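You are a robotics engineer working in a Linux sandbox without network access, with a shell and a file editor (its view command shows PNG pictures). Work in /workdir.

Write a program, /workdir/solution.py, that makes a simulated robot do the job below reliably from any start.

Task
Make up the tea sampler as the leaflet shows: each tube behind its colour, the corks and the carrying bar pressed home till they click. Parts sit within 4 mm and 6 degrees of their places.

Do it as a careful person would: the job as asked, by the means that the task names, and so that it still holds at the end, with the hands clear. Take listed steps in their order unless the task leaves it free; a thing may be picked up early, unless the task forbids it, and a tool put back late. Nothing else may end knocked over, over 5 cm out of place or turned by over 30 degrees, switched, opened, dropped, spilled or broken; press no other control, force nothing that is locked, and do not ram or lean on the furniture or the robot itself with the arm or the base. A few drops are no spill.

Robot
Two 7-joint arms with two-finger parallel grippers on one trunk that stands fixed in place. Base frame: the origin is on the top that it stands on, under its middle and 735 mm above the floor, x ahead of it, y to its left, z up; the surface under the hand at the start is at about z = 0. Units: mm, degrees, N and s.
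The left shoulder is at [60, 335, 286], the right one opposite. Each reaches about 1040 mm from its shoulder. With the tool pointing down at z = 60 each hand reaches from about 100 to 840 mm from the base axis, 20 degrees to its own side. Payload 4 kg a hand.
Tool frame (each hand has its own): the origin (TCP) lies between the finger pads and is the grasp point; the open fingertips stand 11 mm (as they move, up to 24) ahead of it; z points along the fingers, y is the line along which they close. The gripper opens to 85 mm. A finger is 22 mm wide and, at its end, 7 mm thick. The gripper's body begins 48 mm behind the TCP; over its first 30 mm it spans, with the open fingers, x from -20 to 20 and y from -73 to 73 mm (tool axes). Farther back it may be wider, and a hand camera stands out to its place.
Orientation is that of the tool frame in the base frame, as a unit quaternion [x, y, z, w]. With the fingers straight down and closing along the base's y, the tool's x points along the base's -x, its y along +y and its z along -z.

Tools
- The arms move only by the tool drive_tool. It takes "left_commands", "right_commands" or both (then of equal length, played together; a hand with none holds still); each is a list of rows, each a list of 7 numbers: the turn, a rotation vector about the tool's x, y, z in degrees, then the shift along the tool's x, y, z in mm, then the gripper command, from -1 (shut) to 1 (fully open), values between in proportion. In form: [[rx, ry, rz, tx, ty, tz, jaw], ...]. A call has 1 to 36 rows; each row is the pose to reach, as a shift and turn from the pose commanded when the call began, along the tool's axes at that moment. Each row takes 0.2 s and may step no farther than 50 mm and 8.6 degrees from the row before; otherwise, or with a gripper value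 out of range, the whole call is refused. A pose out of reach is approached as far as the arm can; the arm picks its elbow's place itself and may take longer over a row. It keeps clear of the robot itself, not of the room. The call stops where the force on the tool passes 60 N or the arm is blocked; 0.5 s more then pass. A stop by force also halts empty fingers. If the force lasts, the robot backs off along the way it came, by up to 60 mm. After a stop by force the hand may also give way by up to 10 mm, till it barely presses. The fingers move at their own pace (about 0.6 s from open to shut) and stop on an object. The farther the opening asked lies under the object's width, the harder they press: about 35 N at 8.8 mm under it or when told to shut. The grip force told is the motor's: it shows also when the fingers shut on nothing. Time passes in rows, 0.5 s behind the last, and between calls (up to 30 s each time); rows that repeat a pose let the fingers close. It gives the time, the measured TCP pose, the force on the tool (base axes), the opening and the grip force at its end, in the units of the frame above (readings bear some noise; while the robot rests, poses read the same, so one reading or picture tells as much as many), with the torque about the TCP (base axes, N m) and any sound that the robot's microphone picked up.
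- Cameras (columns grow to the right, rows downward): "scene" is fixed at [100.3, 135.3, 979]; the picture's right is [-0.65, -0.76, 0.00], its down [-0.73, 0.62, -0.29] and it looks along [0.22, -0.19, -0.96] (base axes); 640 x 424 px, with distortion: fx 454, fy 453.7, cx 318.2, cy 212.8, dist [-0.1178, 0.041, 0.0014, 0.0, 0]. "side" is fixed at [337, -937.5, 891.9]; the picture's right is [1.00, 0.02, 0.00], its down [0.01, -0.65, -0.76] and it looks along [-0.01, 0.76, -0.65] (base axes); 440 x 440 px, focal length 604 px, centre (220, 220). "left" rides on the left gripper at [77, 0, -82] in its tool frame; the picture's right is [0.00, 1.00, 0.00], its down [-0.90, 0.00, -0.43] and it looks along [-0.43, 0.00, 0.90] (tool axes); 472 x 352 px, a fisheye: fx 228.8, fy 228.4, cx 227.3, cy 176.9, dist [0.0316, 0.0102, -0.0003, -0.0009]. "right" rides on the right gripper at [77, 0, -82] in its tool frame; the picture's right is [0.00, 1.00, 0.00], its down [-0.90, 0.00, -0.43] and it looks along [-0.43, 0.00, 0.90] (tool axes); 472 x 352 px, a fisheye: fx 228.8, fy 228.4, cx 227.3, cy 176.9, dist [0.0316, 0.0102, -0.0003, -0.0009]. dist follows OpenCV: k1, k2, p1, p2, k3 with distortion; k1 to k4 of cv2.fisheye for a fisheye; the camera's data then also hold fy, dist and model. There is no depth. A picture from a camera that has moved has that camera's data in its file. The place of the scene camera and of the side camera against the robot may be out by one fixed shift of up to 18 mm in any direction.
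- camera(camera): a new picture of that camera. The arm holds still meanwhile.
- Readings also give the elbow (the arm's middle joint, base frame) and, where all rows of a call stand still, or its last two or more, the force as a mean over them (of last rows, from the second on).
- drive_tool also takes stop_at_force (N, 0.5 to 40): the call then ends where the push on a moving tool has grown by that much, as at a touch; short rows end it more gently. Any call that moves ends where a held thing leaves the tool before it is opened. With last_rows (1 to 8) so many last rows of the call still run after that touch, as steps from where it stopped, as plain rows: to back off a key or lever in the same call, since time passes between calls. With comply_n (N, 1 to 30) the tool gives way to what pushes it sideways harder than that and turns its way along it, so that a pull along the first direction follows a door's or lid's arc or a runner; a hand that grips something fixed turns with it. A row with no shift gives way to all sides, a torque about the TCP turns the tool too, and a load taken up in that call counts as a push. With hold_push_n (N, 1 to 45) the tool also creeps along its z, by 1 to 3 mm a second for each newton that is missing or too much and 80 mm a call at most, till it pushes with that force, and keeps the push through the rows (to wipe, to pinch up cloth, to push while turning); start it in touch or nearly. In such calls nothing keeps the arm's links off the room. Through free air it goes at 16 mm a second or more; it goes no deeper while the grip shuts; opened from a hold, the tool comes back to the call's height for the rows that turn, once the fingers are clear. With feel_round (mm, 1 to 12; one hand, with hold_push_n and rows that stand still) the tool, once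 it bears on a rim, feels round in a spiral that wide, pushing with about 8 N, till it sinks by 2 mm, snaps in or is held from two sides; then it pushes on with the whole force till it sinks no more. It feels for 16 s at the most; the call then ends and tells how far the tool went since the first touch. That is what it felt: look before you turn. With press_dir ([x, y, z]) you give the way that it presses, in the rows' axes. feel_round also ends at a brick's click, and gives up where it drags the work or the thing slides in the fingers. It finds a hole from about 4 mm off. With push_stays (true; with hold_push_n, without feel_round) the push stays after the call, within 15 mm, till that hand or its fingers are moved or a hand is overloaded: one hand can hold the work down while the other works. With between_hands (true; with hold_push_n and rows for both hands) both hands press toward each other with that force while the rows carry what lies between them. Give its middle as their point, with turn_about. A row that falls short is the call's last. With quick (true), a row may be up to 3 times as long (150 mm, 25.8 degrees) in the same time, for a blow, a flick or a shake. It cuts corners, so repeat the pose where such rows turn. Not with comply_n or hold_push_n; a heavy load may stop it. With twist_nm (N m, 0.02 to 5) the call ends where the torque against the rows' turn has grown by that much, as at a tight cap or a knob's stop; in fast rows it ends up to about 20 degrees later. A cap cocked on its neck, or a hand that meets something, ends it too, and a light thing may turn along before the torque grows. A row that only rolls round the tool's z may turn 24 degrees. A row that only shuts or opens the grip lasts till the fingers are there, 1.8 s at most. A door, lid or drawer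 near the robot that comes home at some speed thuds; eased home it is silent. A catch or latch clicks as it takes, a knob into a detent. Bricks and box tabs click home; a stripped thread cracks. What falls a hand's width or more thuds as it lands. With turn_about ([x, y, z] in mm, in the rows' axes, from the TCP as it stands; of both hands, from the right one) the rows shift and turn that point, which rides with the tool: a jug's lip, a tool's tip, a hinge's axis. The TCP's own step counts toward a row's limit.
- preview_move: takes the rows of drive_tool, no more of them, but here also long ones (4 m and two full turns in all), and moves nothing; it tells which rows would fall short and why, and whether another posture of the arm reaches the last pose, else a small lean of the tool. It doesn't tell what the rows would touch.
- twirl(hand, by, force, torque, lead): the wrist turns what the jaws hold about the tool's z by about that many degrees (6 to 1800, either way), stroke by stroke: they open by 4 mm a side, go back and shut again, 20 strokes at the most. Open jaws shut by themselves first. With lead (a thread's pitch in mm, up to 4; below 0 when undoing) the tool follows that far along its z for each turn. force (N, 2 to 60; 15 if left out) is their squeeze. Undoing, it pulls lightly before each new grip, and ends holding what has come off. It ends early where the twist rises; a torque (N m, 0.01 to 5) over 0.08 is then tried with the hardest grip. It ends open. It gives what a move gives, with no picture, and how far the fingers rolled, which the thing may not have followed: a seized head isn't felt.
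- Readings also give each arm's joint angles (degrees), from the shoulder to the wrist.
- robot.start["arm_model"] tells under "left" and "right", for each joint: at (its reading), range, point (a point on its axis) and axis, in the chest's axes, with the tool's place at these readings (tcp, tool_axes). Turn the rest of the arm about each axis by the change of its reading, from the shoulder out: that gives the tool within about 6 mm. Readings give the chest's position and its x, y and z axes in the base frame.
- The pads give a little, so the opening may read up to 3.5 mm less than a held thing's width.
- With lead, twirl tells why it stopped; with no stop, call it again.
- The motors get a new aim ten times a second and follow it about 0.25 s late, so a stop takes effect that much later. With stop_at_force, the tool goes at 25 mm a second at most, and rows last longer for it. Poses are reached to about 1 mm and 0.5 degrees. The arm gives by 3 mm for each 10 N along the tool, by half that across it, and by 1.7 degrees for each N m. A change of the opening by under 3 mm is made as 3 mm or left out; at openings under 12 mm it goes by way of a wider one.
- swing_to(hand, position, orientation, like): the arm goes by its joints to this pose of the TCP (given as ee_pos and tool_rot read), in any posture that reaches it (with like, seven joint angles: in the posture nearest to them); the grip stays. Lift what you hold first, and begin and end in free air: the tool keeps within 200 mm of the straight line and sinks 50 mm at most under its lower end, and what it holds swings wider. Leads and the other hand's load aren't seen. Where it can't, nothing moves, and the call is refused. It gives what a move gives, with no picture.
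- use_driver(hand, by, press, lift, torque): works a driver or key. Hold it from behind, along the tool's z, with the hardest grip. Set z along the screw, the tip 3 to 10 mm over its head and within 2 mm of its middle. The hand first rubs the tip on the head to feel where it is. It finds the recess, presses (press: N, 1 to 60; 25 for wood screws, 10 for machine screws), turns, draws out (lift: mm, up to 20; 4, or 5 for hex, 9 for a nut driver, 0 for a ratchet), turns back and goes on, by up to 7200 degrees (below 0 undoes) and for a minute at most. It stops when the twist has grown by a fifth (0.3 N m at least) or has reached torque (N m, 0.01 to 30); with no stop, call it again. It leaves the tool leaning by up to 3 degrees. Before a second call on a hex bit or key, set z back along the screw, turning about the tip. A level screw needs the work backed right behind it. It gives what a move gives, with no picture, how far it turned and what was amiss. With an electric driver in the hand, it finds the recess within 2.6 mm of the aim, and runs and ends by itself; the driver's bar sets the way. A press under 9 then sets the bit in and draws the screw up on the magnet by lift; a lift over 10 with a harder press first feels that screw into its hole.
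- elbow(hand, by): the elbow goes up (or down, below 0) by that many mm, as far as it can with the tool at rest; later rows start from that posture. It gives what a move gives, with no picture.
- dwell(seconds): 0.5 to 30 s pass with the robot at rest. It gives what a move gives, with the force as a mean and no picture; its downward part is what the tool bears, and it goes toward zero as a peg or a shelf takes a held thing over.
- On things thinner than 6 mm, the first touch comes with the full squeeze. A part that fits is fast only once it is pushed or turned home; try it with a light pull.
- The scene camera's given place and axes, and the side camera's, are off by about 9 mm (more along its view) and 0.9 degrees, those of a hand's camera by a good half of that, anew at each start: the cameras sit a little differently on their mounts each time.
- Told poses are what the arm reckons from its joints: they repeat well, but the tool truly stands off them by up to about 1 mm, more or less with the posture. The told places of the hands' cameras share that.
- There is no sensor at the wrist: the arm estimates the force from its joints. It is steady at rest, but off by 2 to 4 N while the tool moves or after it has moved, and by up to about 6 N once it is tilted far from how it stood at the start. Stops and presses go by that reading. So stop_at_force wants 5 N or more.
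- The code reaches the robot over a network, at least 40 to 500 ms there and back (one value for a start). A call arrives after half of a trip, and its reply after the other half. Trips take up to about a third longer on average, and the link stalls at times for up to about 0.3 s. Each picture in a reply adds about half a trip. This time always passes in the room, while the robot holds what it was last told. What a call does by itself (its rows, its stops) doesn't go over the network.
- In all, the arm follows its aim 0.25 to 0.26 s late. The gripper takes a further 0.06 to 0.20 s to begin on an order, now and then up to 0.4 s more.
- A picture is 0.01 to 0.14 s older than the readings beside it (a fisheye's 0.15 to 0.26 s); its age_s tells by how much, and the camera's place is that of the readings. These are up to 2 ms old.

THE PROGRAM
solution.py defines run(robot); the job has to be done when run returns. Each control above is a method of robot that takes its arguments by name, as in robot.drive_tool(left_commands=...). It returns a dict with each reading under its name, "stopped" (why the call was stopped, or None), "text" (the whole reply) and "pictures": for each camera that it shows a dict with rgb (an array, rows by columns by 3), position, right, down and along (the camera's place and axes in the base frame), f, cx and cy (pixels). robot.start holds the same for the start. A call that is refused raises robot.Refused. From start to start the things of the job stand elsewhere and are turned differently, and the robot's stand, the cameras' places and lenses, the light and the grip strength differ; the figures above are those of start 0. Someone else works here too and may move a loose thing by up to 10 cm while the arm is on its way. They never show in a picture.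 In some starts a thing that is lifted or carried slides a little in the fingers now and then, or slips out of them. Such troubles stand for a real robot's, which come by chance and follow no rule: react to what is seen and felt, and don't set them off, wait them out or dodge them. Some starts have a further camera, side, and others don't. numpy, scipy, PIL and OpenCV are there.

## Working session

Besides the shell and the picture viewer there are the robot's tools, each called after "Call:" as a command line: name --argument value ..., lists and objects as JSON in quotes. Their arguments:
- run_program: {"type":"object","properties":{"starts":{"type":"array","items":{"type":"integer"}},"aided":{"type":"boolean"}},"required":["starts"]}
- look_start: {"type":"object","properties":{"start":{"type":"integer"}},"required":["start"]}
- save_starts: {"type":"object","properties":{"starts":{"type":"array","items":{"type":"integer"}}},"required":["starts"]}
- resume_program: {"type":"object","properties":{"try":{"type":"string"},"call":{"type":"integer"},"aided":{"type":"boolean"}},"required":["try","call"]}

Start 0 reads:
time_s: 0.0
left_ee_pos: [439.3, 135.6, 284.4]
left_tool_rot: [0.001, 1.0, 0.0, 0.0]
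left_contact_force: [0.0, 0.0, 0.0]
left_wrist_torque: [0.0, 0.0, 0.0]
left_grip_width: 85.2
left_gripper_force: 0.2
left_joint angles: [-4.0, 23.3, -45.0, 88.7, 16.9, 74.9, 136.9]
left_elbow: [222.2, 348.1, 673.9]
right_ee_pos: [411.3, -206.4, 349.0]
right_tool_rot: [0.001, 1.0, 0.001, 0.0]
right_contact_force: [0.0, 0.0, 0.0]
right_wrist_torque: [0.0, 0.0, 0.0]
right_grip_width: 85.2
right_gripper_force: 0.1
right_joint angles: [-32.3, 21.1, -72.7, 88.1, 20.1, 85.6, 139.1]
right_elbow: [177.9, -416.0, 681.0]
chest position: [0.0, -0.1, 285.8]
chest axes: [[1.0, -0.0004, 0.0], [0.0004, 1.0, 0.0], [0.0, 0.0, 1.0]]
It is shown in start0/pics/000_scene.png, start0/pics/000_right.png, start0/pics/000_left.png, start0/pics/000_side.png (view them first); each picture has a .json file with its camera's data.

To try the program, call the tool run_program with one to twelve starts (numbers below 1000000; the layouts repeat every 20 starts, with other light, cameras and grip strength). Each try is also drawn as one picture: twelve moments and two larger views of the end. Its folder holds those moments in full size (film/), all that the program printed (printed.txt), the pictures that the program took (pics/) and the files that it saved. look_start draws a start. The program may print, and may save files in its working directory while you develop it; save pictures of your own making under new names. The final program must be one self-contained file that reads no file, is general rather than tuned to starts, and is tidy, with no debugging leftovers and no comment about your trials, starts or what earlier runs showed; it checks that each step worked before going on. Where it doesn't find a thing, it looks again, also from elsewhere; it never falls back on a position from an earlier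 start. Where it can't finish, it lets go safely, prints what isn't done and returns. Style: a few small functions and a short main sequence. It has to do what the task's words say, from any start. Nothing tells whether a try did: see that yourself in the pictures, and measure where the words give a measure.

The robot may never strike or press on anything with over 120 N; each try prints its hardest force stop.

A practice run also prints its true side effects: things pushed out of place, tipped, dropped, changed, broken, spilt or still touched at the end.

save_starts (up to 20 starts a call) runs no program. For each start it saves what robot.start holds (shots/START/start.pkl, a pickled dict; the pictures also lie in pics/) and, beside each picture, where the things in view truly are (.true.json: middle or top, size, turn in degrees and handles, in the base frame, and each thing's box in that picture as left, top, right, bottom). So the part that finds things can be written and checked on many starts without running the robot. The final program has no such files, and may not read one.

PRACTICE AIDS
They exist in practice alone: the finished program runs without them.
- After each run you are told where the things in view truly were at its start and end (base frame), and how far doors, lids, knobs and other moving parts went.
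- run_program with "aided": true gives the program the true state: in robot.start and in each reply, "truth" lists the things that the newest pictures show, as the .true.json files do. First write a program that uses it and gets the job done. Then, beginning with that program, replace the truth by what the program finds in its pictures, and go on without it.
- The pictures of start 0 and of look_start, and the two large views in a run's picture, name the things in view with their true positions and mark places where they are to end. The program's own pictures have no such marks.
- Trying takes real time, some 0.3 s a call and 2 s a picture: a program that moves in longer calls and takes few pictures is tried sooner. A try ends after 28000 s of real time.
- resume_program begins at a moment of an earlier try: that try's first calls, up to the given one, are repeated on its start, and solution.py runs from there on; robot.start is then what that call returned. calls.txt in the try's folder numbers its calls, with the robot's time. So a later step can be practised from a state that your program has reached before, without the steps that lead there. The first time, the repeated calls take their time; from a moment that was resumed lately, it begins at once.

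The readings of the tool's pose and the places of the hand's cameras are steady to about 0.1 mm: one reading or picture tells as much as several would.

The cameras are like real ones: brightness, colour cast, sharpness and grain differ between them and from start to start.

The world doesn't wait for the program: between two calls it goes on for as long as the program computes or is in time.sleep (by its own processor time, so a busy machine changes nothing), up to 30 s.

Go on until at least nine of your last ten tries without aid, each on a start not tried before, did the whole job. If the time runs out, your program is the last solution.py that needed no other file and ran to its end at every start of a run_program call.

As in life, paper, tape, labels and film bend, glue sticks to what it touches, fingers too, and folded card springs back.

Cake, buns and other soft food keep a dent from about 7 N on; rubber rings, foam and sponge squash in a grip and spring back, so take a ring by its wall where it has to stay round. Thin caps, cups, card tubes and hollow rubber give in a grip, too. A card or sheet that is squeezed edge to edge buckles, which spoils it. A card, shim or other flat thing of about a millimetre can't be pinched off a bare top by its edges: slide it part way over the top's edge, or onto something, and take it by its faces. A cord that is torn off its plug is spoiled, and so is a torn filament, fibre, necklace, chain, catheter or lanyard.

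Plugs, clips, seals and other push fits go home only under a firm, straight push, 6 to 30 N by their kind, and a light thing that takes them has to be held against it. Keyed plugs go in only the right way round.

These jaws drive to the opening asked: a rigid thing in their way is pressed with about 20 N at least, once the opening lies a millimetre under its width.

```bash
cd /workdir; ls -laR . | head -50; cat start0/pics/*.json
```

```text
.:
total 16
drwxr-xr-x  4 agent agent 4096 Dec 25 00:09 .
drwxr-xr-x 22 root  root  4096 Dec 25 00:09 ..
drwxr-xr-x  2 agent agent 4096 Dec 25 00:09 pics
drwxr-xr-x  3 agent agent 4096 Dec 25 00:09 start0

./pics:
total 8
drwxr-xr-x 2 agent agent 4096 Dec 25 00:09 .
drwxr-xr-x 4 agent agent 4096 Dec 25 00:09 ..

./start0:
total 12
drwxr-xr-x 3 agent agent 4096 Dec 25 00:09 .
drwxr-xr-x 4 agent agent 4096 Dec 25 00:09 ..
drwxr-xr-x 2 agent agent 4096 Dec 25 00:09 pics

./start0/pics:
total 1264
drwxr-xr-x 2 agent agent   4096 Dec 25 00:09 .
drwxr-xr-x 3 agent agent   4096 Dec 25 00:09 ..
-rw-r--r-- 1 agent agent    268 Jan  1  1970 000_left.json
-rw-r--r-- 1 agent agent 253862 Jan  1  1970 000_left.png
-rw-r--r-- 1 agent agent    268 Jan  1  1970 000_right.json
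-rw-r--r-- 1 agent agent 242713 Jan  1  1970 000_right.png
-rw-r--r-- 1 agent agent    269 Jan  1  1970 000_scene.json
-rw-r--r-- 1 agent agent 442069 Jan  1  1970 000_scene.png
-rw-r--r-- 1 agent agent    194 Jan  1  1970 000_side.json
-rw-r--r-- 1 agent agent 323734 Jan  1  1970 000_side.png
{"position": [362.5, 135.9, 366.4], "right": [0.001, 1.0, 0.0005], "down": [0.9019, -0.0011, 0.4319], "along": [0.4319, 0.0001, -0.9019], "f": 228.8, "cx": 227.3, "cy": 176.9, "fy": 228.4, "dist": [0.0316, 0.0102, -0.0003, -0.0009], "model": "fisheye", "age_s": 0.226}{"position": [334.8, -206.7, 430.4], "right": [0.0021, 1.0, 0.0021], "down": [0.902, -0.0028, 0.4316], "along": [0.4316, 0.0009, -0.902], "f": 228.8, "cx": 227.3, "cy": 176.9, "fy": 228.4, "dist": [0.0316, 0.0102, -0.0003, -0.0009], "model": "fisheye", "age_s": 0.187}{"position": [100.3, 135.3, 979.0], "right": [-0.6476, -0.762, 0.0], "down": [-0.7288, 0.6193, -0.2921], "along": [0.2226, -0.1892, -0.9564], "f": 454.0, "cx": 318.2, "cy": 212.8, "fy": 453.7, "dist": [-0.1178, 0.041, 0.0014, 0.0, 0], "model": "radial", "age_s": 0.111}{"position": [337.0, -937.5, 891.9], "right": [0.9998, 0.0174, 0.0], "down": [0.0112, -0.647, -0.7624], "along": [-0.0132, 0.7623, -0.6471], "f": 604.4, "cx": 220.0, "cy": 220.0, "age_s": 0.115}
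```

View /workdir/start0/pics/000_scene.png

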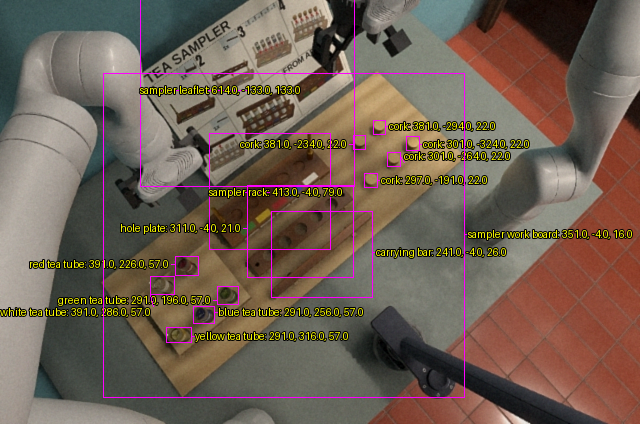

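View /workdir/start0/pics/000_right.png

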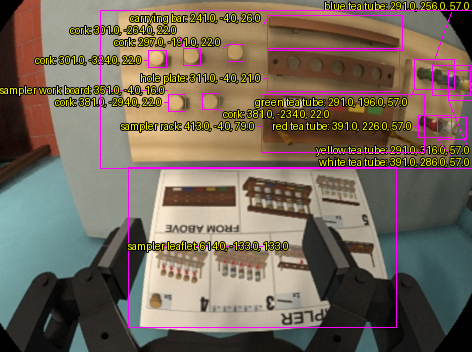

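View /workdir/start0/pics/000_left.png

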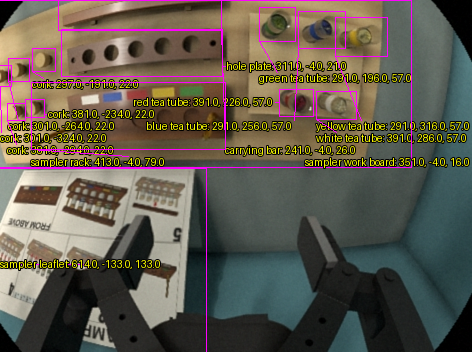

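View /workdir/start0/pics/000_side.png

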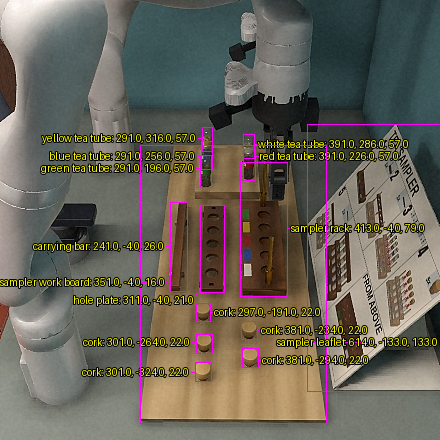

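Call:
save_starts --starts '[0,1,2,3,4,5,6,7,8,9,10,11,12,13,14,15,16,17,18,19]'

```text
shots/0: start.pkl, pics/000_scene.true.json, pics/000_right.true.json, pics/000_left.true.json, pics/000_side.true.json
shots/1: start.pkl, pics/000_scene.true.json, pics/000_right.true.json, pics/000_left.true.json, pics/000_side.true.json
shots/2: start.pkl, pics/000_scene.true.json, pics/000_right.true.json, pics/000_left.true.json, pics/000_side.true.json
shots/3: start.pkl, pics/000_scene.true.json, pics/000_right.true.json, pics/000_left.true.json, pics/000_side.true.json
shots/4: start.pkl, pics/000_scene.true.json, pics/000_right.true.json, pics/000_left.true.json, pics/000_side.true.json
shots/5: start.pkl, pics/000_scene.true.json, pics/000_right.true.json, pics/000_left.true.json, pics/000_side.true.json
shots/6: start.pkl, pics/000_scene.true.json, pics/000_right.true.json, pics/000_left.true.json, pics/000_side.true.json
shots/7: start.pkl, pics/000_scene.true.json, pics/000_right.true.json, pics/000_left.true.json, pics/000_side.true.json
shots/8: start.pkl, pics/000_scene.true.json, pics/000_right.true.json, pics/000_left.true.json, pics/000_side.true.json
shots/9: start.pkl, pics/000_scene.true.json, pics/000_right.true.json, pics/000_left.true.json, pics/000_side.true.json
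shots/10: start.pkl, pics/000_scene.true.json, pics/000_right.true.json, pics/000_left.true.json, pics/000_side.true.json
shots/11: start.pkl, pics/000_scene.true.json, pics/000_right.true.json, pics/000_left.true.json, pics/000_side.true.json
shots/12: start.pkl, pics/000_scene.true.json, pics/000_right.true.json, pics/000_left.true.json, pics/000_side.true.json
shots/13: start.pkl, pics/000_scene.true.json, pics/000_right.true.json, pics/000_left.true.json, pics/000_side.true.json
shots/14: start.pkl, pics/000_scene.true.json, pics/000_right.true.json, pics/000_left.true.json, pics/000_side.true.json
shots/15: start.pkl, pics/000_scene.true.json, pics/000_right.true.json, pics/000_left.true.json, pics/000_side.true.json
shots/16: start.pkl, pics/000_scene.true.json, pics/000_right.true.json, pics/000_left.true.json, pics/000_side.true.json
shots/17: start.pkl, pics/000_scene.true.json, pics/000_right.true.json, pics/000_left.true.json, pics/000_side.true.json
shots/18: start.pkl, pics/000_scene.true.json, pics/000_right.true.json, pics/000_left.true.json, pics/000_side.true.json
shots/19: start.pkl, pics/000_scene.true.json, pics/000_right.true.json, pics/000_left.true.json, pics/000_side.true.json
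```

```bash
cd /workdir; ls -R shots | head -40; nproc; free -g; python3 -c "import cv2,scipy,numpy,sys;print(cv2.__version__,scipy.__version__,numpy.__version__,sys.version)"; pip list 2>/dev/null
```

```text
shots:
0
1
10
11
12
13
14
15
16
17
18
19
2
3
4
5
6
7
8
9

shots/0:
pics
start.pkl

shots/0/pics:
000_left.json
000_left.png
000_left.true.json
000_right.json
000_right.png
000_right.true.json
000_scene.json
000_scene.png
000_scene.true.json
000_side.json
000_side.png
000_side.true.json

2
               total        used        free      shared  buff/cache   available
Mem:               3           0           3           0           0           3
Swap:              0           0           0
4.12.0 1.16.1 2.3.5 3.13.15 (main, Aug  5 2026, 12:25:43) [GCC 15.3.0]
```

```bash
cd /workdir; cat shots/0/pics/000_scene.true.json; echo; python3 -c "
import pickle
s=pickle.load(open('shots/0/start.pkl','rb'))
for k,v in s.items():
    if k=='pictures':
        for c,p in v.items(): print(c,{a:(b if a!='rgb' else b.shape) for a,b in p.items()})
    else: print(k,v)
"
```

```text
{"time_s": 0.0, "things": [{"name": "hole plate", "centre": [311.0, -4.0, 21.0], "size": [260.0, 44.0, 8.0], "yaw": -90.0, "tilt": 0, "foot_top_z": [17.0, 25.0], "box": [247, 185, 353, 277]}, {"name": "green tea tube", "centre": [291.0, 196.0, 57.0], "size": [25.0, 25.0, 95.0], "yaw": -90.0, "tilt": 0, "foot_top_z": [9.0, 104.0], "box": [217, 286, 238, 304]}, {"name": "yellow tea tube", "centre": [291.0, 316.0, 57.0], "size": [25.0, 25.0, 95.0], "yaw": -90.0, "tilt": 0, "foot_top_z": [9.0, 104.0], "box": [166, 327, 191, 342]}, {"name": "red tea tube", "centre": [391.0, 226.0, 57.0], "size": [25.0, 25.0, 95.0], "yaw": -90.0, "tilt": 0, "foot_top_z": [9.0, 104.0], "box": [175, 256, 198, 275]}, {"name":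 "blue tea tube", "centre": [291.0, 256.0, 57.0], "size": [25.0, 25.0, 95.0], "yaw": -90.0, "tilt": 0, "foot_top_z": [9.0, 104.0], "box": [192, 306, 214, 323]}, {"name": "white tea tube", "centre": [391.0, 286.0, 57.0], "size": [25.0, 25.0, 95.0], "yaw": -90.0, "tilt": 0, "foot_top_z": [9.0, 104.0], "box": [150, 276, 174, 294]}, {"name": "cork", "centre": [297.0, -191.0, 22.0], "size": [27.0, 27.0, 26.0], "yaw": 29.0, "tilt": 0, "foot_top_z": [9.0, 35.0], "box": [364, 173, 377, 187]}, {"name": "cork", "centre": [301.0, -264.0, 22.0], "size": [27.0, 27.0, 26.0], "yaw": -90.0, "tilt": 0, "foot_top_z": [9.0, 35.0], "box": [387, 152, 400, 166]}, {"name": "cork", "centre": [301.0, -324.0, 22.0], "size": [27.0, 27.0, 26.0], "yaw": -90.0, "tilt": 0, "foot_top_z": [9.0, 35.0], "box": [406, 136, 419, 150]}, {"name": "cork", "centre": [381.0, -234.0, 22.0], "size": [27.0, 27.0, 26.0], "yaw": -90.0, "tilt": 0, "foot_top_z": [9.0, 35.0], "box": [353, 135, 365, 149]}, {"name": "cork", "centre": [381.0, -294.0, 22.0], "size": [27.0, 27.0, 26.0], "yaw": -90.0, "tilt": 0, "foot_top_z": [9.0, 35.0], "box": [373, 120, 385, 134]}, {"name": "carrying bar", "centre": [241.0, -4.0, 26.0], "size": [260.0, 18.0, 17.0], "yaw": -90.0, "tilt": 0, "foot_top_z": [17.0, 34.0], "box": [271, 211, 372, 297]}, {"name": "sampler rack", "centre": [413.0, -4.0, 79.0], "size": [270.0, 85.0, 140.0], "yaw": -90.0, "tilt": 0, "foot_top_z": [9.0, 149.0], "box": [209, 133, 330, 249]}, {"name": "sampler work board", "centre": [351.0, -4.0, 16.0], "size": [800.0, 300.0, 31.0], "yaw": -90.0, "tilt": 0, "foot_top_z": [0.0, 31.0], "box": [103, 73, 464, 397]}, {"name": "sampler leaflet", "centre": [614.0, -133.0, 133.0], "size": [420.0, 193.0, 265.0], "yaw": -90.0, "tilt": 0, "foot_top_z": [0.0, 265.0], "box": [140, -11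, 354, 186]}]}
stopped None
text time_s: 0.0
left_ee_pos: [439.3, 135.6, 284.4]
left_tool_rot: [0.001, 1.0, 0.0, 0.0]
left_contact_force: [0.0, 0.0, 0.0]
left_wrist_torque: [0.0, 0.0, 0.0]
left_grip_width: 85.2
left_gripper_force: 0.2
left_joint angles: [-4.0, 23.3, -45.0, 88.7, 16.9, 74.9, 136.9]
left_elbow: [222.2, 348.1, 673.9]
right_ee_pos: [411.3, -206.4, 349.0]
right_tool_rot: [0.001, 1.0, 0.001, 0.0]
right_contact_force: [0.0, 0.0, 0.0]
right_wrist_torque: [0.0, 0.0, 0.0]
right_grip_width: 85.2
right_gripper_force: 0.1
right_joint angles: [-32.3, 21.1, -72.7, 88.1, 20.1, 85.6, 139.1]
right_elbow: [177.9, -416.0, 681.0]
chest position: [0.0, -0.1, 285.8]
chest axes: [[1.0, -0.0004, 0.0], [0.0004, 1.0, 0.0], [0.0, 0.0, 1.0]]
time_s 0.0
left_ee_pos [439.3, 135.6, 284.4]
left_tool_rot [0.001, 1.0, 0.0, 0.0]
left_contact_force [0.0, 0.0, 0.0]
left_wrist_torque [0.0, 0.0, 0.0]
left_grip_width 85.2
left_gripper_force 0.2
left_joint angles [-4.0, 23.3, -45.0, 88.7, 16.9, 74.9, 136.9]
left_elbow [222.2, 348.1, 673.9]
right_ee_pos [411.3, -206.4, 349.0]
right_tool_rot [0.001, 1.0, 0.001, 0.0]
right_contact_force [0.0, 0.0, 0.0]
right_wrist_torque [0.0, 0.0, 0.0]
right_grip_width 85.2
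right_gripper_force 0.1
right_joint angles [-32.3, 21.1, -72.7, 88.1, 20.1, 85.6, 139.1]
right_elbow [177.9, -416.0, 681.0]
chest position [0.0, -0.1, 285.8]
chest axes [[1.0, -0.0004, 0.0], [0.0004, 1.0, 0.0], [0.0, 0.0, 1.0]]
scene {'position': array([100.3, 135.3, 979. ]), 'right': array([-0.6476, -0.762 ,  0.    ]), 'down': array([-0.7288,  0.6193, -0.2921]), 'along': array([ 0.2226, -0.1892, -0.9564]), 'f': 454.0, 'cx': 318.2, 'cy': 212.8, 'fy': 453.7, 'dist': array([-0.1178,  0.041 ,  0.0014,  0.    ,  0.    ]), 'model': 'radial', 'age_s': 0.111, 'rgb': (424, 640, 3)}
right {'position': array([ 334.8, -206.7,  430.4]), 'right': array([0.0021, 1.    , 0.0021]), 'down': array([ 0.902 , -0.0028,  0.4316]), 'along': array([ 4.316e-01,  9.000e-04, -9.020e-01]), 'f': 228.8, 'cx': 227.3, 'cy': 176.9, 'fy': 228.4, 'dist': array([ 0.0316,  0.0102, -0.0003, -0.0009]), 'model': 'fisheye', 'age_s': 0.187, 'rgb': (352, 472, 3)}
left {'position': array([362.5, 135.9, 366.4]), 'right': array([1.e-03, 1.e+00, 5.e-04]), 'down': array([ 0.9019, -0.0011,  0.4319]), 'along': array([ 4.319e-01,  1.000e-04, -9.019e-01]), 'f': 228.8, 'cx': 227.3, 'cy': 176.9, 'fy': 228.4, 'dist': array([ 0.0316,  0.0102, -0.0003, -0.0009]), 'model': 'fisheye', 'age_s': 0.226, 'rgb': (352, 472, 3)}
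side {'position': array([ 337. , -937.5,  891.9]), 'right': array([0.9998, 0.0174, 0.    ]), 'down': array([ 0.0112, -0.647 , -0.7624]), 'along': array([-0.0132,  0.7623, -0.6471]), 'f': 604.4, 'cx': 220.0, 'cy': 220.0, 'age_s': 0.115, 'rgb': (440, 440, 3)}
arm_model {'left': {'at': [-3.97, 23.32, -45.02, 88.75, 16.86, 74.9, 136.92], 'range': [[-175.0, 175.0], [-126.0, 126.0], [-175.0, 175.0], [2.0, 145.0], [-175.0, 175.0], [-117.0, 117.0], [-175.0, 175.0]], 'point': [[60.0, 330.0, -128.3], [59.6, 335.4, 0.0], [142.3, 347.5, 193.2], [221.5, 348.5, 388.2], [364.7, 206.1, 335.9], [439.2, 136.1, 308.4], [439.2, 135.9, 140.9]], 'axis': [[0.0, 0.0, -1.0], [-0.0692, 0.9976, 0.0], [0.3949, 0.0274, 0.9183], [0.5991, 0.7502, -0.28], [0.705, -0.6599, -0.2597], [0.6834, 0.73, 0.0001], [0.0006, -0.0005, -1.0]], 'slides': [False, False, False, False, False, False, False], 'tcp': [439.3, 135.8, -1.1], 'tool_axes': [[-1.0, 0.0005, -0.0006], [0.0005, 1.0, -0.0005], [0.0006, -0.0005, -1.0]]}, 'right': {'at': [-32.32, 21.12, -72.7, 88.12, 20.14, 85.56, 139.08], 'range': [[-175.0, 175.0], [-126.0, 126.0], [-175.0, 175.0], [2.0, 145.0], [-175.0, 175.0], [-117.0, 117.0], [-175.0, 175.0]], 'point': [[60.0, -330.0, -128.3], [57.1, -334.5, 0.0], [117.8, -380.5, 196.3], [178.0, -416.4, 394.7], [331.5, -275.9, 381.0], [411.3, -206.7, 372.8], [411.3, -206.4, 205.4]], 'axis': [[0.0, 0.0, 1.0], [0.5347, 0.845, 0.0], [-0.3045, 0.1927, -0.9328], [-0.5936, 0.7276, 0.344], [-0.7545, -0.6518, 0.0766], [-0.6536, 0.7568, 0.0007], [-0.0001, -0.0011, 1.0]], 'slides': [False, False, False, False, False, False, False], 'tcp': [411.3, -206.2, 63.3], 'tool_axes': [[-1.0, 0.0018, -0.0001], [0.0018, 1.0, 0.0011], [0.0001, 0.0011, -1.0]]}}
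```

```bash
cd /workdir; mkdir -p v; python3 -c "
import cv2,numpy as np
for k in range(4):
    ims=[cv2.imread(f'shots/{i}/pics/000_scene.png') for i in range(5*k,5*k+5)]
    print([i.shape for i in ims])
    ims=[cv2.resize(i,(640,424)) for i in ims]
    ims.append(ims[0]*0)
    cv2.imwrite(f'v/m{k}.png',np.vstack([np.hstack(ims[:3]),np.hstack(ims[3:])]))
im=cv2.imread('shots/0/pics/000_scene.png')
cv2.imwrite('v/s0.png',cv2.resize(im,None,fx=2.5,fy=2.5,interpolation=cv2.INTER_CUBIC))
im=cv2.imread('shots/0/pics/000_side.png')
cv2.imwrite('v/side0.png',cv2.resize(im,None,fx=3,fy=3,interpolation=cv2.INTER_CUBIC))
"
```

```text
[(424, 640, 3), (424, 640, 3), (424, 640, 3), (424, 640, 3), (424, 640, 3)]
[(424, 640, 3), (424, 640, 3), (424, 640, 3), (424, 640, 3), (424, 640, 3)]
[(424, 640, 3), (424, 640, 3), (424, 640, 3), (424, 640, 3), (424, 640, 3)]
[(424, 640, 3), (424, 640, 3), (424, 640, 3), (424, 640, 3), (424, 640, 3)]
```

View /workdir/v/s0.png

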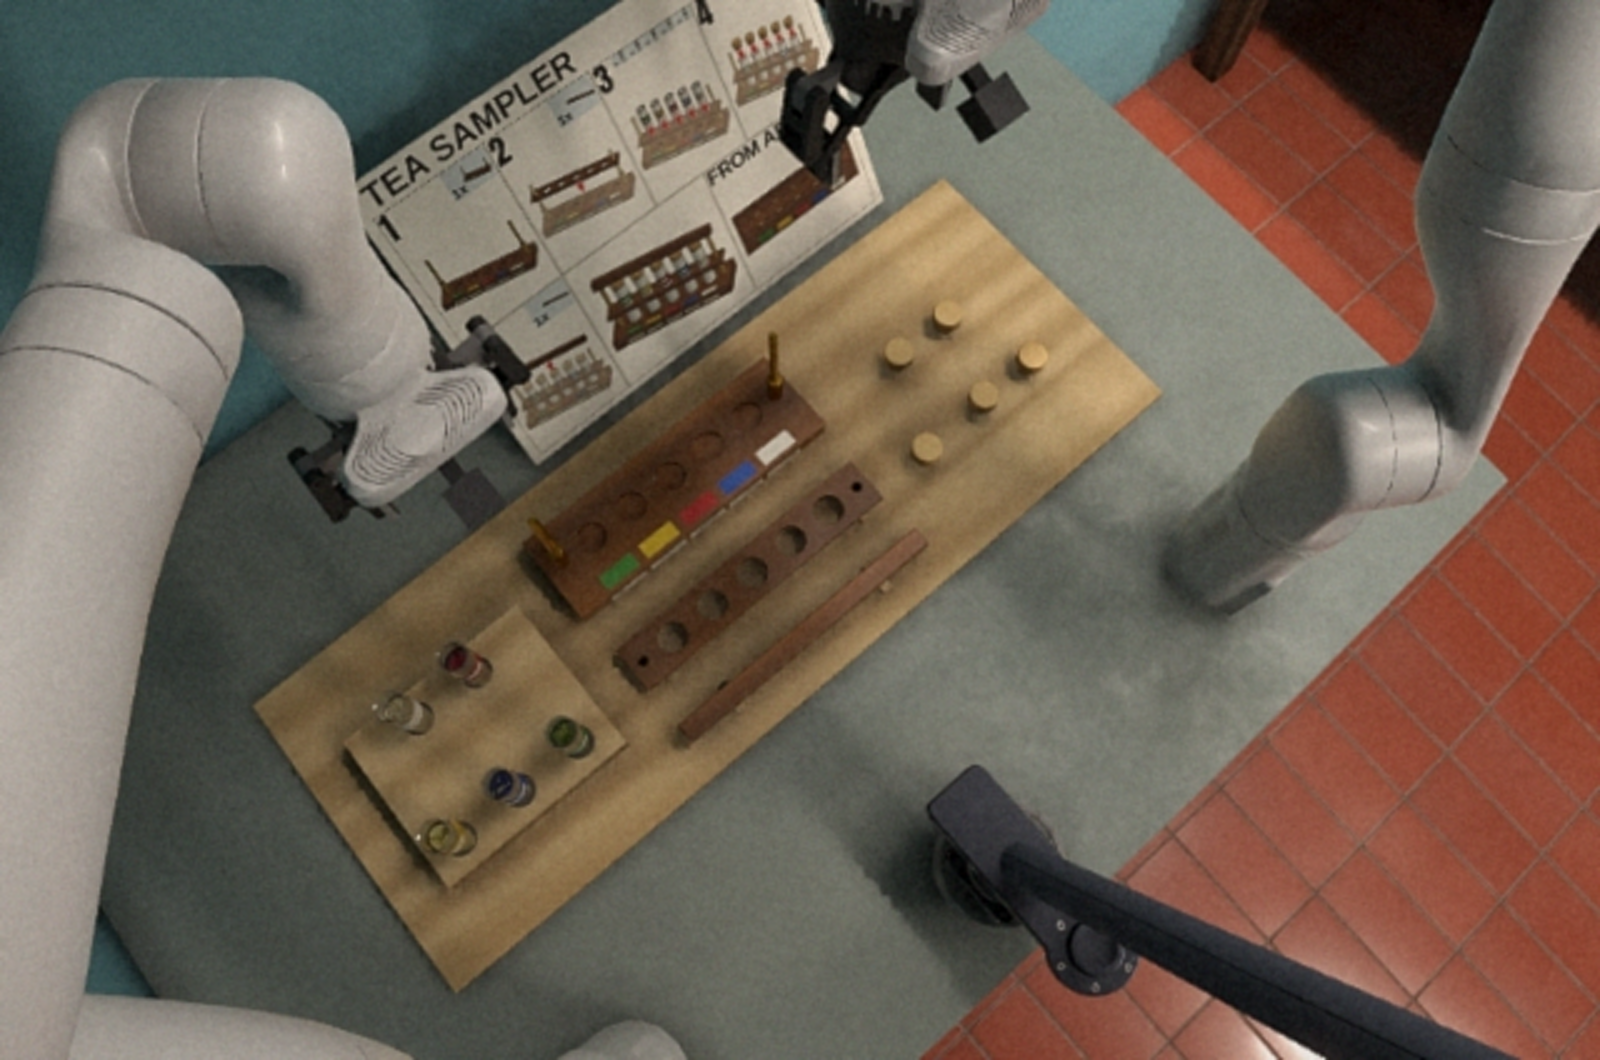

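View /workdir/v/side0.png

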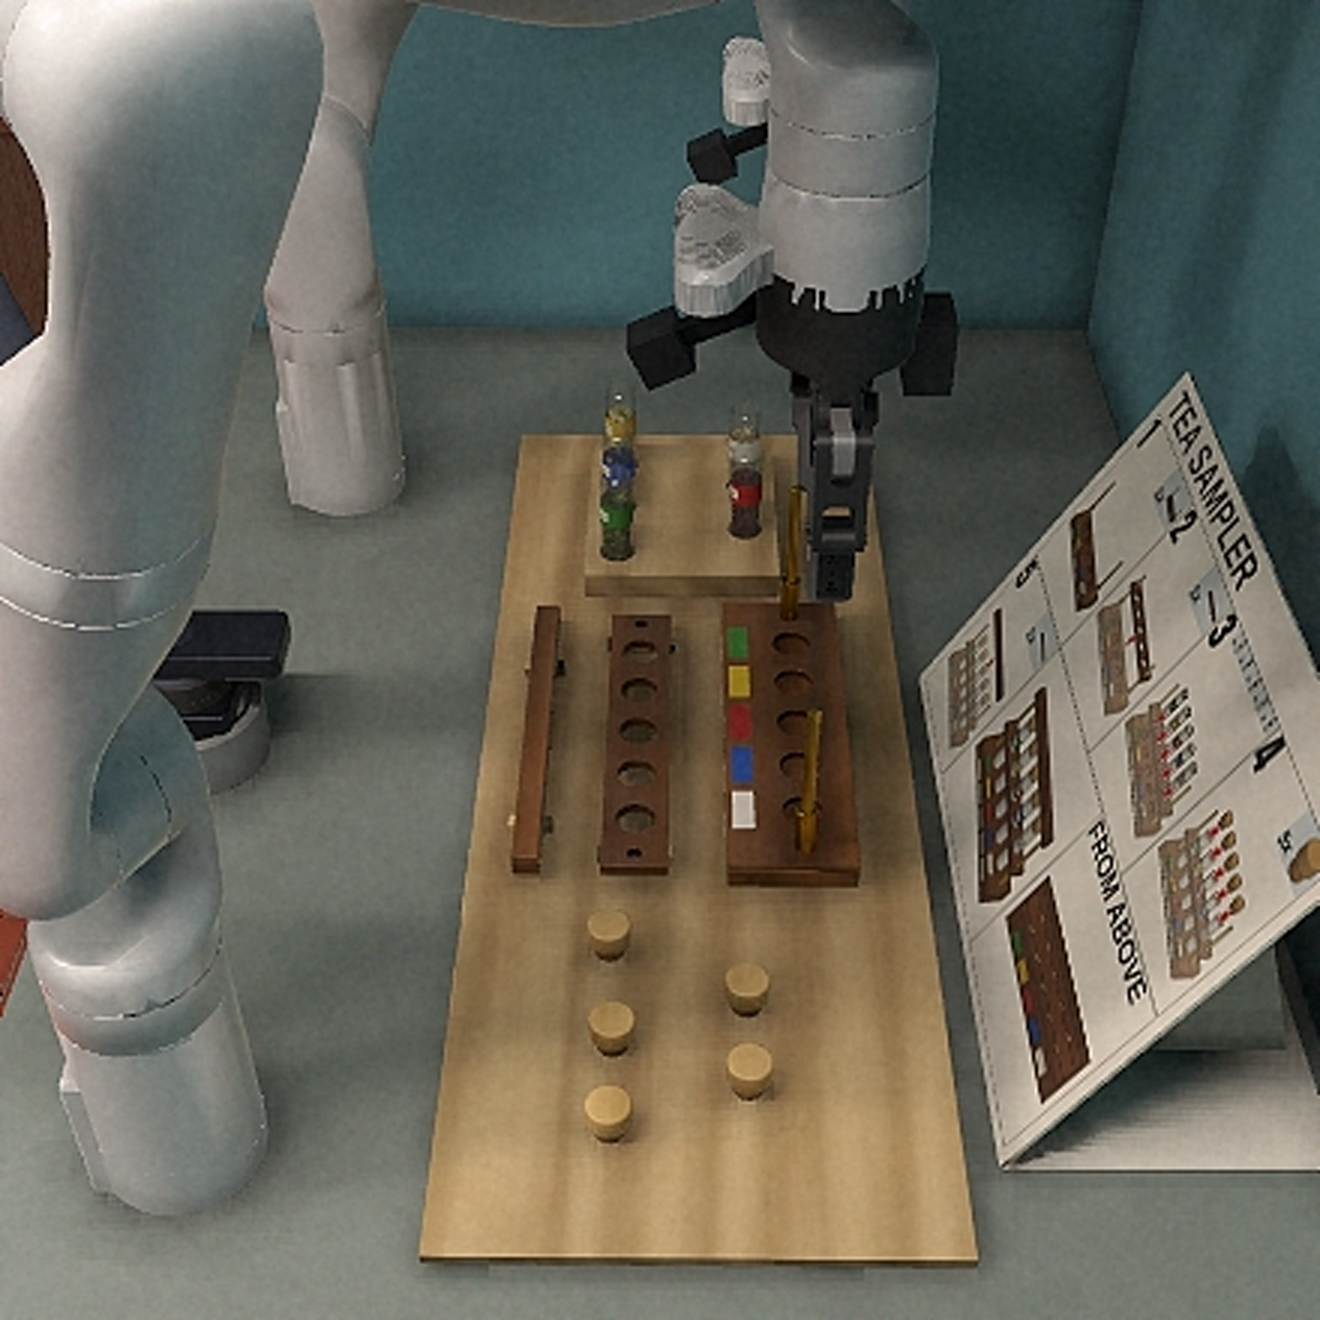

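View /workdir/v/m0.png

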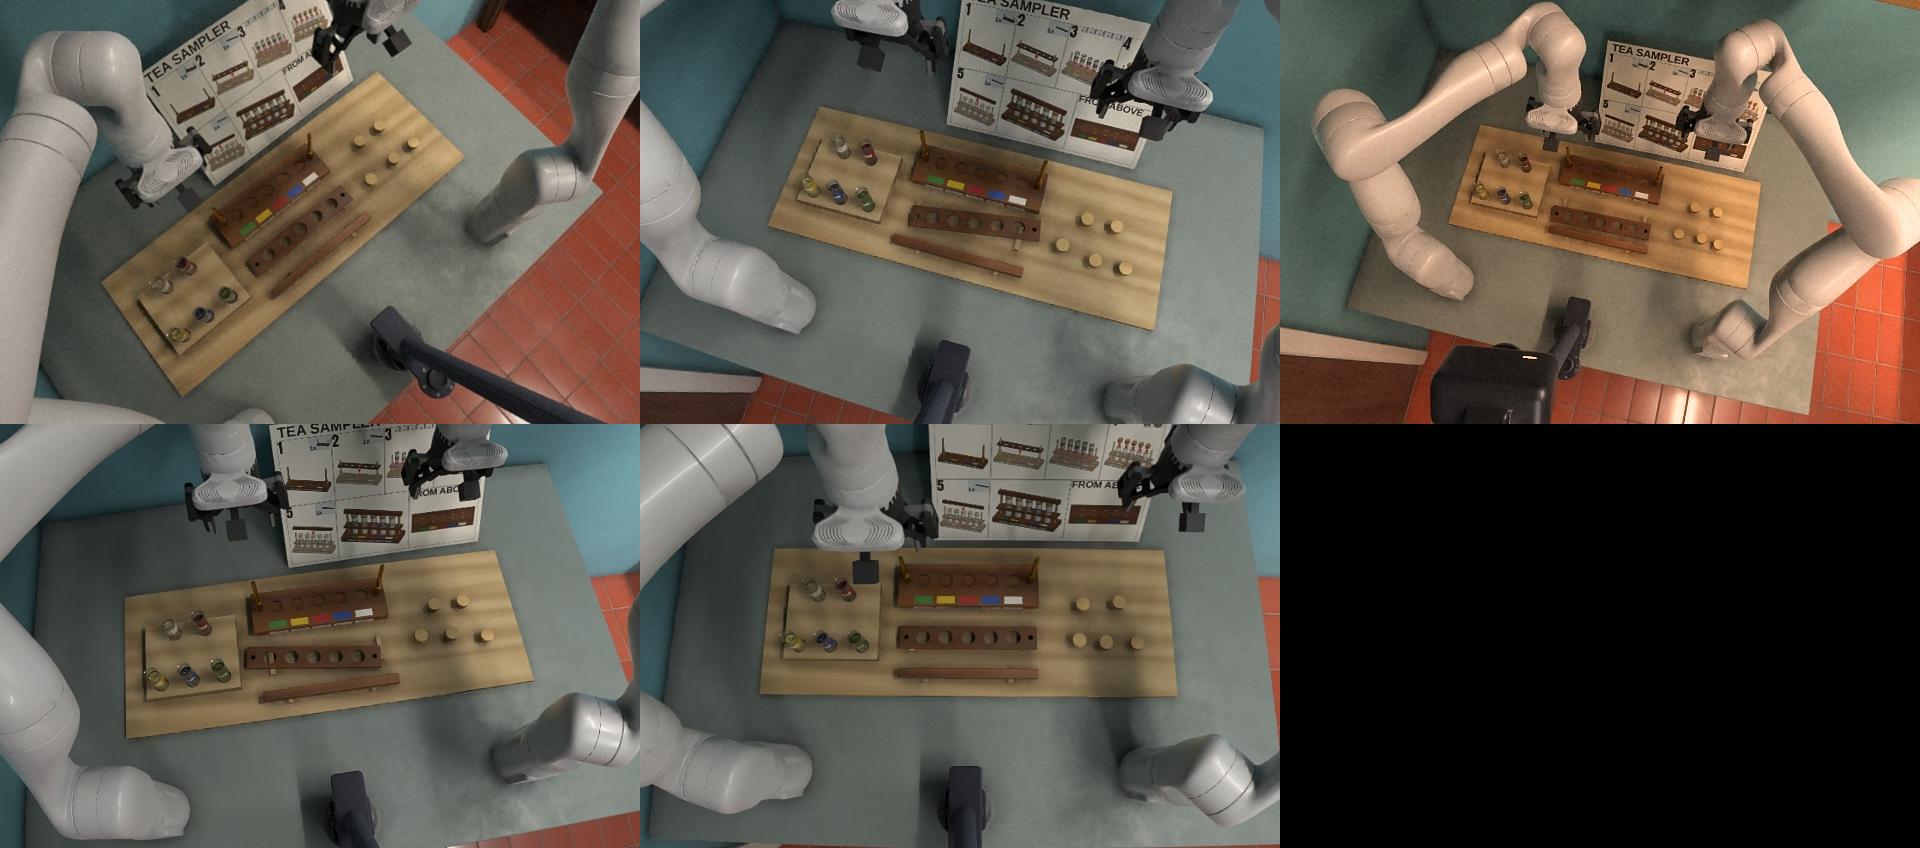

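```bash
cd /workdir; cat > truth.py <<'E'
import json,glob,pickle
def truth(i):
    d={}
    for f in sorted(glob.glob(f'shots/{i}/pics/*.true.json')):
        for t in json.load(open(f))['things']:
            d[(t['name'],tuple(t['centre']))]=t
    return list(d.values())
if __name__=='__main__':
  for i in range(20):
    s=pickle.load(open(f'shots/{i}/start.pkl','rb'))
    T=truth(i)
    print('---',i,s['left_ee_pos'],s['right_ee_pos'], [k for k in ('scene','side') if k in s])
    sh={'sampler work board':'B','sampler rack':'R','hole plate':'P','carrying bar':'bar','sampler leaflet':'L','cork':'c'}
    print('; '.join(f"{sh.get(t['name'],t['name'].split()[0])} {int(t['centre'][0])},{int(t['centre'][1])}"+(f",{int(t['centre'][2])} y{int(t['yaw'])} {[int(a) for a in t['size']]}" if t['name'] in sh and t['name']!='cork' else '') for t in sorted(T,key=lambda t:t['name'])))
E
python3 truth.py
```

```text
--- 0 [439.3, 135.6, 284.4] [411.3, -206.4, 349.0] []
blue 291,256; bar 241,-4,26 y-90 [260, 18, 17]; c 297,-191; c 301,-264; c 301,-324; c 381,-234; c 381,-294; green 291,196; P 311,-4,21 y-90 [260, 44, 8]; red 391,226; L 614,-133,133 y-90 [420, 193, 265]; R 413,-4,79 y-90 [270, 85, 140]; B 351,-4,16 y-90 [800, 300, 31]; white 391,286; yellow 291,316
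--- 1 [423.3, 178.2, 348.6] [425.9, -173.0, 334.6] []
blue 291,306; bar 241,46,26 y-90 [260, 18, 17]; c 315,-146; c 301,-214; c 301,-274; c 381,-184; c 381,-244; green 291,246; P 317,30,21 y-82 [260, 44, 8]; red 391,276; L 627,-57,133 y-90 [420, 193, 265]; R 414,46,79 y-90 [270, 85, 140]; B 351,46,16 y-90 [800, 300, 31]; white 391,336; yellow 291,366
--- 2 [364.3, 93.2, 358.6] [415.3, -196.7, 350.7] []
blue 291,256; bar 241,-4,26 y-90 [260, 18, 17]; c 301,-204; c 301,-264; c 295,-309; c 381,-234; c 381,-294; green 291,196; P 289,-1,21 y91 [260, 44, 8]; red 391,226; L 617,-142,133 y-90 [420, 193, 265]; R 413,-4,79 y-90 [270, 85, 140]; B 351,-4,16 y-90 [800, 300, 31]; white 391,286; yellow 291,316
--- 3 [446.3, 109.9, 301.1] [494.1, -226.1, 259.2] []
blue 291,256; bar 241,-4,26 y-90 [260, 18, 17]; c 319,-193; c 315,-255; c 301,-324; c 381,-234; c 381,-294; green 291,196; P 308,21,21 y-98 [260, 44, 8]; red 391,226; L 620,-163,133 y-89 [420, 193, 265]; R 413,-4,79 y-90 [270, 85, 140]; B 351,-4,16 y-90 [800, 300, 31]; white 391,286; yellow 291,316
--- 4 [359.9, 109.1, 350.8] [460.4, -289.9, 277.0] []
blue 291,256; bar 241,-4,26 y-90 [260, 18, 17]; c 305,-213; c 301,-264; c 301,-324; c 376,-223; c 381,-294; green 291,196; P 311,-4,21 y-90 [260, 44, 8]; red 391,226; L 615,-144,133 y-90 [420, 193, 265]; R 413,-4,79 y-90 [270, 85, 140]; B 351,-4,16 y-90 [800, 300, 31]; white 391,286; yellow 291,316
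--- 5 [409.5, 208.5, 278.3] [483.4, -248.3, 327.3] []
blue 291,306; bar 241,46,26 y-90 [260, 18, 17]; c 292,-160; c 301,-214; c 283,-269; c 381,-184; c 381,-244; green 291,246; P 330,9,18 y-89 [260, 44, 8]; red 391,276; L 623,-84,133 y-89 [420, 193, 265]; R 414,46,79 y-90 [270, 85, 140]; B 351,46,16 y-90 [800, 300, 31]; white 391,336; yellow 291,366
--- 6 [535.9, 88.9, 261.0] [415.0, -350.5, 338.1] []
blue 291,206; bar 241,-54,26 y-90 [260, 18, 17]; c 301,-254; c 316,-316; c 301,-374; c 378,-295; c 381,-344; green 291,146; P 311,-54,21 y-90 [260, 44, 8]; red 391,176; L 622,-205,133 y-91 [420, 193, 265]; R 413,-54,79 y-90 [270, 85, 140]; B 351,-54,16 y-90 [800, 300, 31]; white 391,236; yellow 291,266
--- 7 [426.9, 172.2, 290.6] [459.4, -291.2, 356.0] []
blue 291,256; bar 241,-4,26 y-90 [260, 18, 17]; c 303,-187; c 320,-257; c 301,-324; c 381,-234; c 381,-294; green 291,196; P 311,-4,21 y-90 [260, 44, 8]; red 391,226; L 616,-124,133 y-90 [420, 193, 265]; R 413,-4,79 y-90 [270, 85, 140]; B 351,-4,16 y-90 [800, 300, 31]; white 391,286; yellow 291,316
--- 8 [421.9, 182.2, 319.1] [435.8, -146.3, 270.8] []
blue 241,306; bar 191,46,26 y-90 [260, 18, 17]; c 251,-154; c 251,-214; c 251,-274; c 331,-184; c 331,-244; green 241,246; P 261,63,21 y99 [260, 44, 8]; red 341,276; L 567,-100,133 y-91 [420, 193, 265]; R 363,46,79 y-90 [270, 85, 140]; B 301,46,16 y-90 [800, 300, 31]; white 341,336; yellow 241,366
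--- 9 [478.3, 258.1, 334.8] [437.5, -141.6, 322.0] []
blue 241,306; bar 191,46,26 y-90 [260, 18, 17]; c 251,-154; c 259,-214; c 251,-274; c 331,-184; c 341,-235; green 241,246; P 261,46,21 y-90 [260, 44, 8]; red 341,276; L 566,-74,133 y-90 [420, 193, 265]; R 364,46,79 y-90 [270, 85, 140]; B 301,46,16 y-90 [800, 300, 31]; white 341,336; yellow 241,366
--- 10 [458.8, 29.1, 364.8] [387.5, -380.9, 340.8] []
blue 291,156; bar 241,-104,26 y-90 [260, 18, 17]; c 301,-304; c 301,-364; c 301,-424; c 381,-334; c 381,-394; green 291,96; P 311,-104,21 y-90 [260, 44, 8]; red 391,126; L 626,-223,133 y-91 [420, 193, 265]; R 413,-104,79 y-90 [270, 85, 140]; B 351,-104,16 y-90 [800, 300, 31]; white 391,186; yellow 291,216
--- 11 [434.7, 149.9, 308.3] [466.6, -278.5, 348.7] []
blue 241,256; bar 191,-4,26 y-90 [260, 18, 17]; c 236,-194; c 251,-264; c 251,-324; c 331,-234; c 331,-294; green 241,196; P 263,13,21 y-92 [260, 44, 8]; red 341,226; L 574,-116,133 y-92 [420, 193, 265]; R 363,-4,79 y-90 [270, 85, 140]; B 301,-4,16 y-90 [800, 300, 31]; white 341,286; yellow 241,316
--- 12 [429.7, 163.6, 353.4] [399.7, -226.6, 356.6] []
blue 291,256; bar 241,-4,26 y-90 [260, 18, 17]; c 301,-204; c 301,-264; c 288,-308; c 381,-234; c 381,-294; green 291,196; P 311,-4,21 y-90 [260, 44, 8]; red 391,226; L 623,-101,133 y-89 [420, 193, 265]; R 413,-4,79 y-90 [270, 85, 140]; B 351,-4,16 y-90 [800, 300, 31]; white 391,286; yellow 291,316
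--- 13 [433.7, 153.1, 276.7] [448.2, -307.2, 255.3] []
blue 291,256; bar 241,-4,26 y-90 [260, 18, 17]; c 301,-204; c 301,-264; c 282,-326; c 381,-234; c 365,-289; green 291,196; P 311,-4,21 y-90 [260, 44, 8]; red 391,226; L 627,-129,133 y-90 [420, 193, 265]; R 413,-4,79 y-90 [270, 85, 140]; B 351,-4,16 y-90 [800, 300, 31]; white 391,286; yellow 291,316
--- 14 [367.6, 80.9, 338.1] [460.7, -290.7, 288.6] []
blue 291,206; bar 241,-54,26 y-90 [260, 18, 17]; c 291,-247; c 301,-314; c 301,-374; c 381,-284; c 381,-344; green 291,146; P 311,-54,21 y-90 [260, 44, 8]; red 391,176; L 618,-156,133 y-91 [420, 193, 265]; R 413,-54,79 y-90 [270, 85, 140]; B 351,-54,16 y-90 [800, 300, 31]; white 391,236; yellow 291,266
--- 15 [447.4, 107.0, 323.5] [478.5, -258.3, 310.0] []
blue 291,256; bar 241,-4,26 y-90 [260, 18, 17]; c 301,-204; c 301,-264; c 306,-337; c 381,-234; c 381,-294; green 291,196; P 311,-4,21 y-90 [260, 44, 8]; red 391,226; L 624,-124,133 y-88 [420, 193, 265]; R 413,-4,79 y-90 [270, 85, 140]; B 351,-4,16 y-90 [800, 300, 31]; white 391,286; yellow 291,316
--- 16 [457.7, 42.9, 364.0] [418.2, -346.9, 298.5] []
blue 291,156; bar 241,-104,26 y-90 [260, 18, 17]; c 297,-316; c 301,-364; c 301,-424; c 381,-334; c 381,-394; green 291,96; P 311,-104,21 y-90 [260, 44, 8]; red 391,126; L 616,-224,133 y-90 [420, 193, 265]; R 413,-104,79 y-90 [270, 85, 140]; B 351,-104,16 y-90 [800, 300, 31]; white 391,186; yellow 291,216
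--- 17 [540.0, 58.6, 311.0] [492.9, -438.2, 286.7] []
blue 291,206; bar 241,-54,26 y-90 [260, 18, 17]; c 301,-254; c 301,-314; c 319,-392; c 397,-282; c 388,-356; green 291,146; P 311,-54,21 y-90 [260, 44, 8]; red 391,176; L 629,-171,133 y-89 [420, 193, 265]; R 413,-54,79 y-90 [270, 85, 140]; B 351,-54,16 y-90 [800, 300, 31]; white 391,236; yellow 291,266
--- 18 [441.1, 129.4, 306.5] [466.1, -279.9, 358.6] []
blue 291,256; bar 241,-4,26 y-90 [260, 18, 17]; c 301,-204; c 301,-264; c 311,-334; c 381,-234; c 390,-296; green 291,196; P 311,-4,21 y-90 [260, 44, 8]; red 391,226; L 622,-141,133 y-88 [420, 193, 265]; R 413,-4,79 y-90 [270, 85, 140]; B 351,-4,16 y-90 [800, 300, 31]; white 391,286; yellow 291,316
--- 19 [541.3, 45.8, 281.2] [373.0, -268.8, 314.8] []
blue 291,206; bar 241,-54,26 y-90 [260, 18, 17]; c 289,-274; c 301,-314; c 301,-374; c 381,-284; c 387,-334; green 291,146; P 311,-54,21 y-90 [260, 44, 8]; red 391,176; L 626,-197,133 y-89 [420, 193, 265]; R 414,-54,79 y-90 [270, 85, 140]; B 351,-54,16 y-90 [800, 300, 31]; white 391,236; yellow 291,266
```

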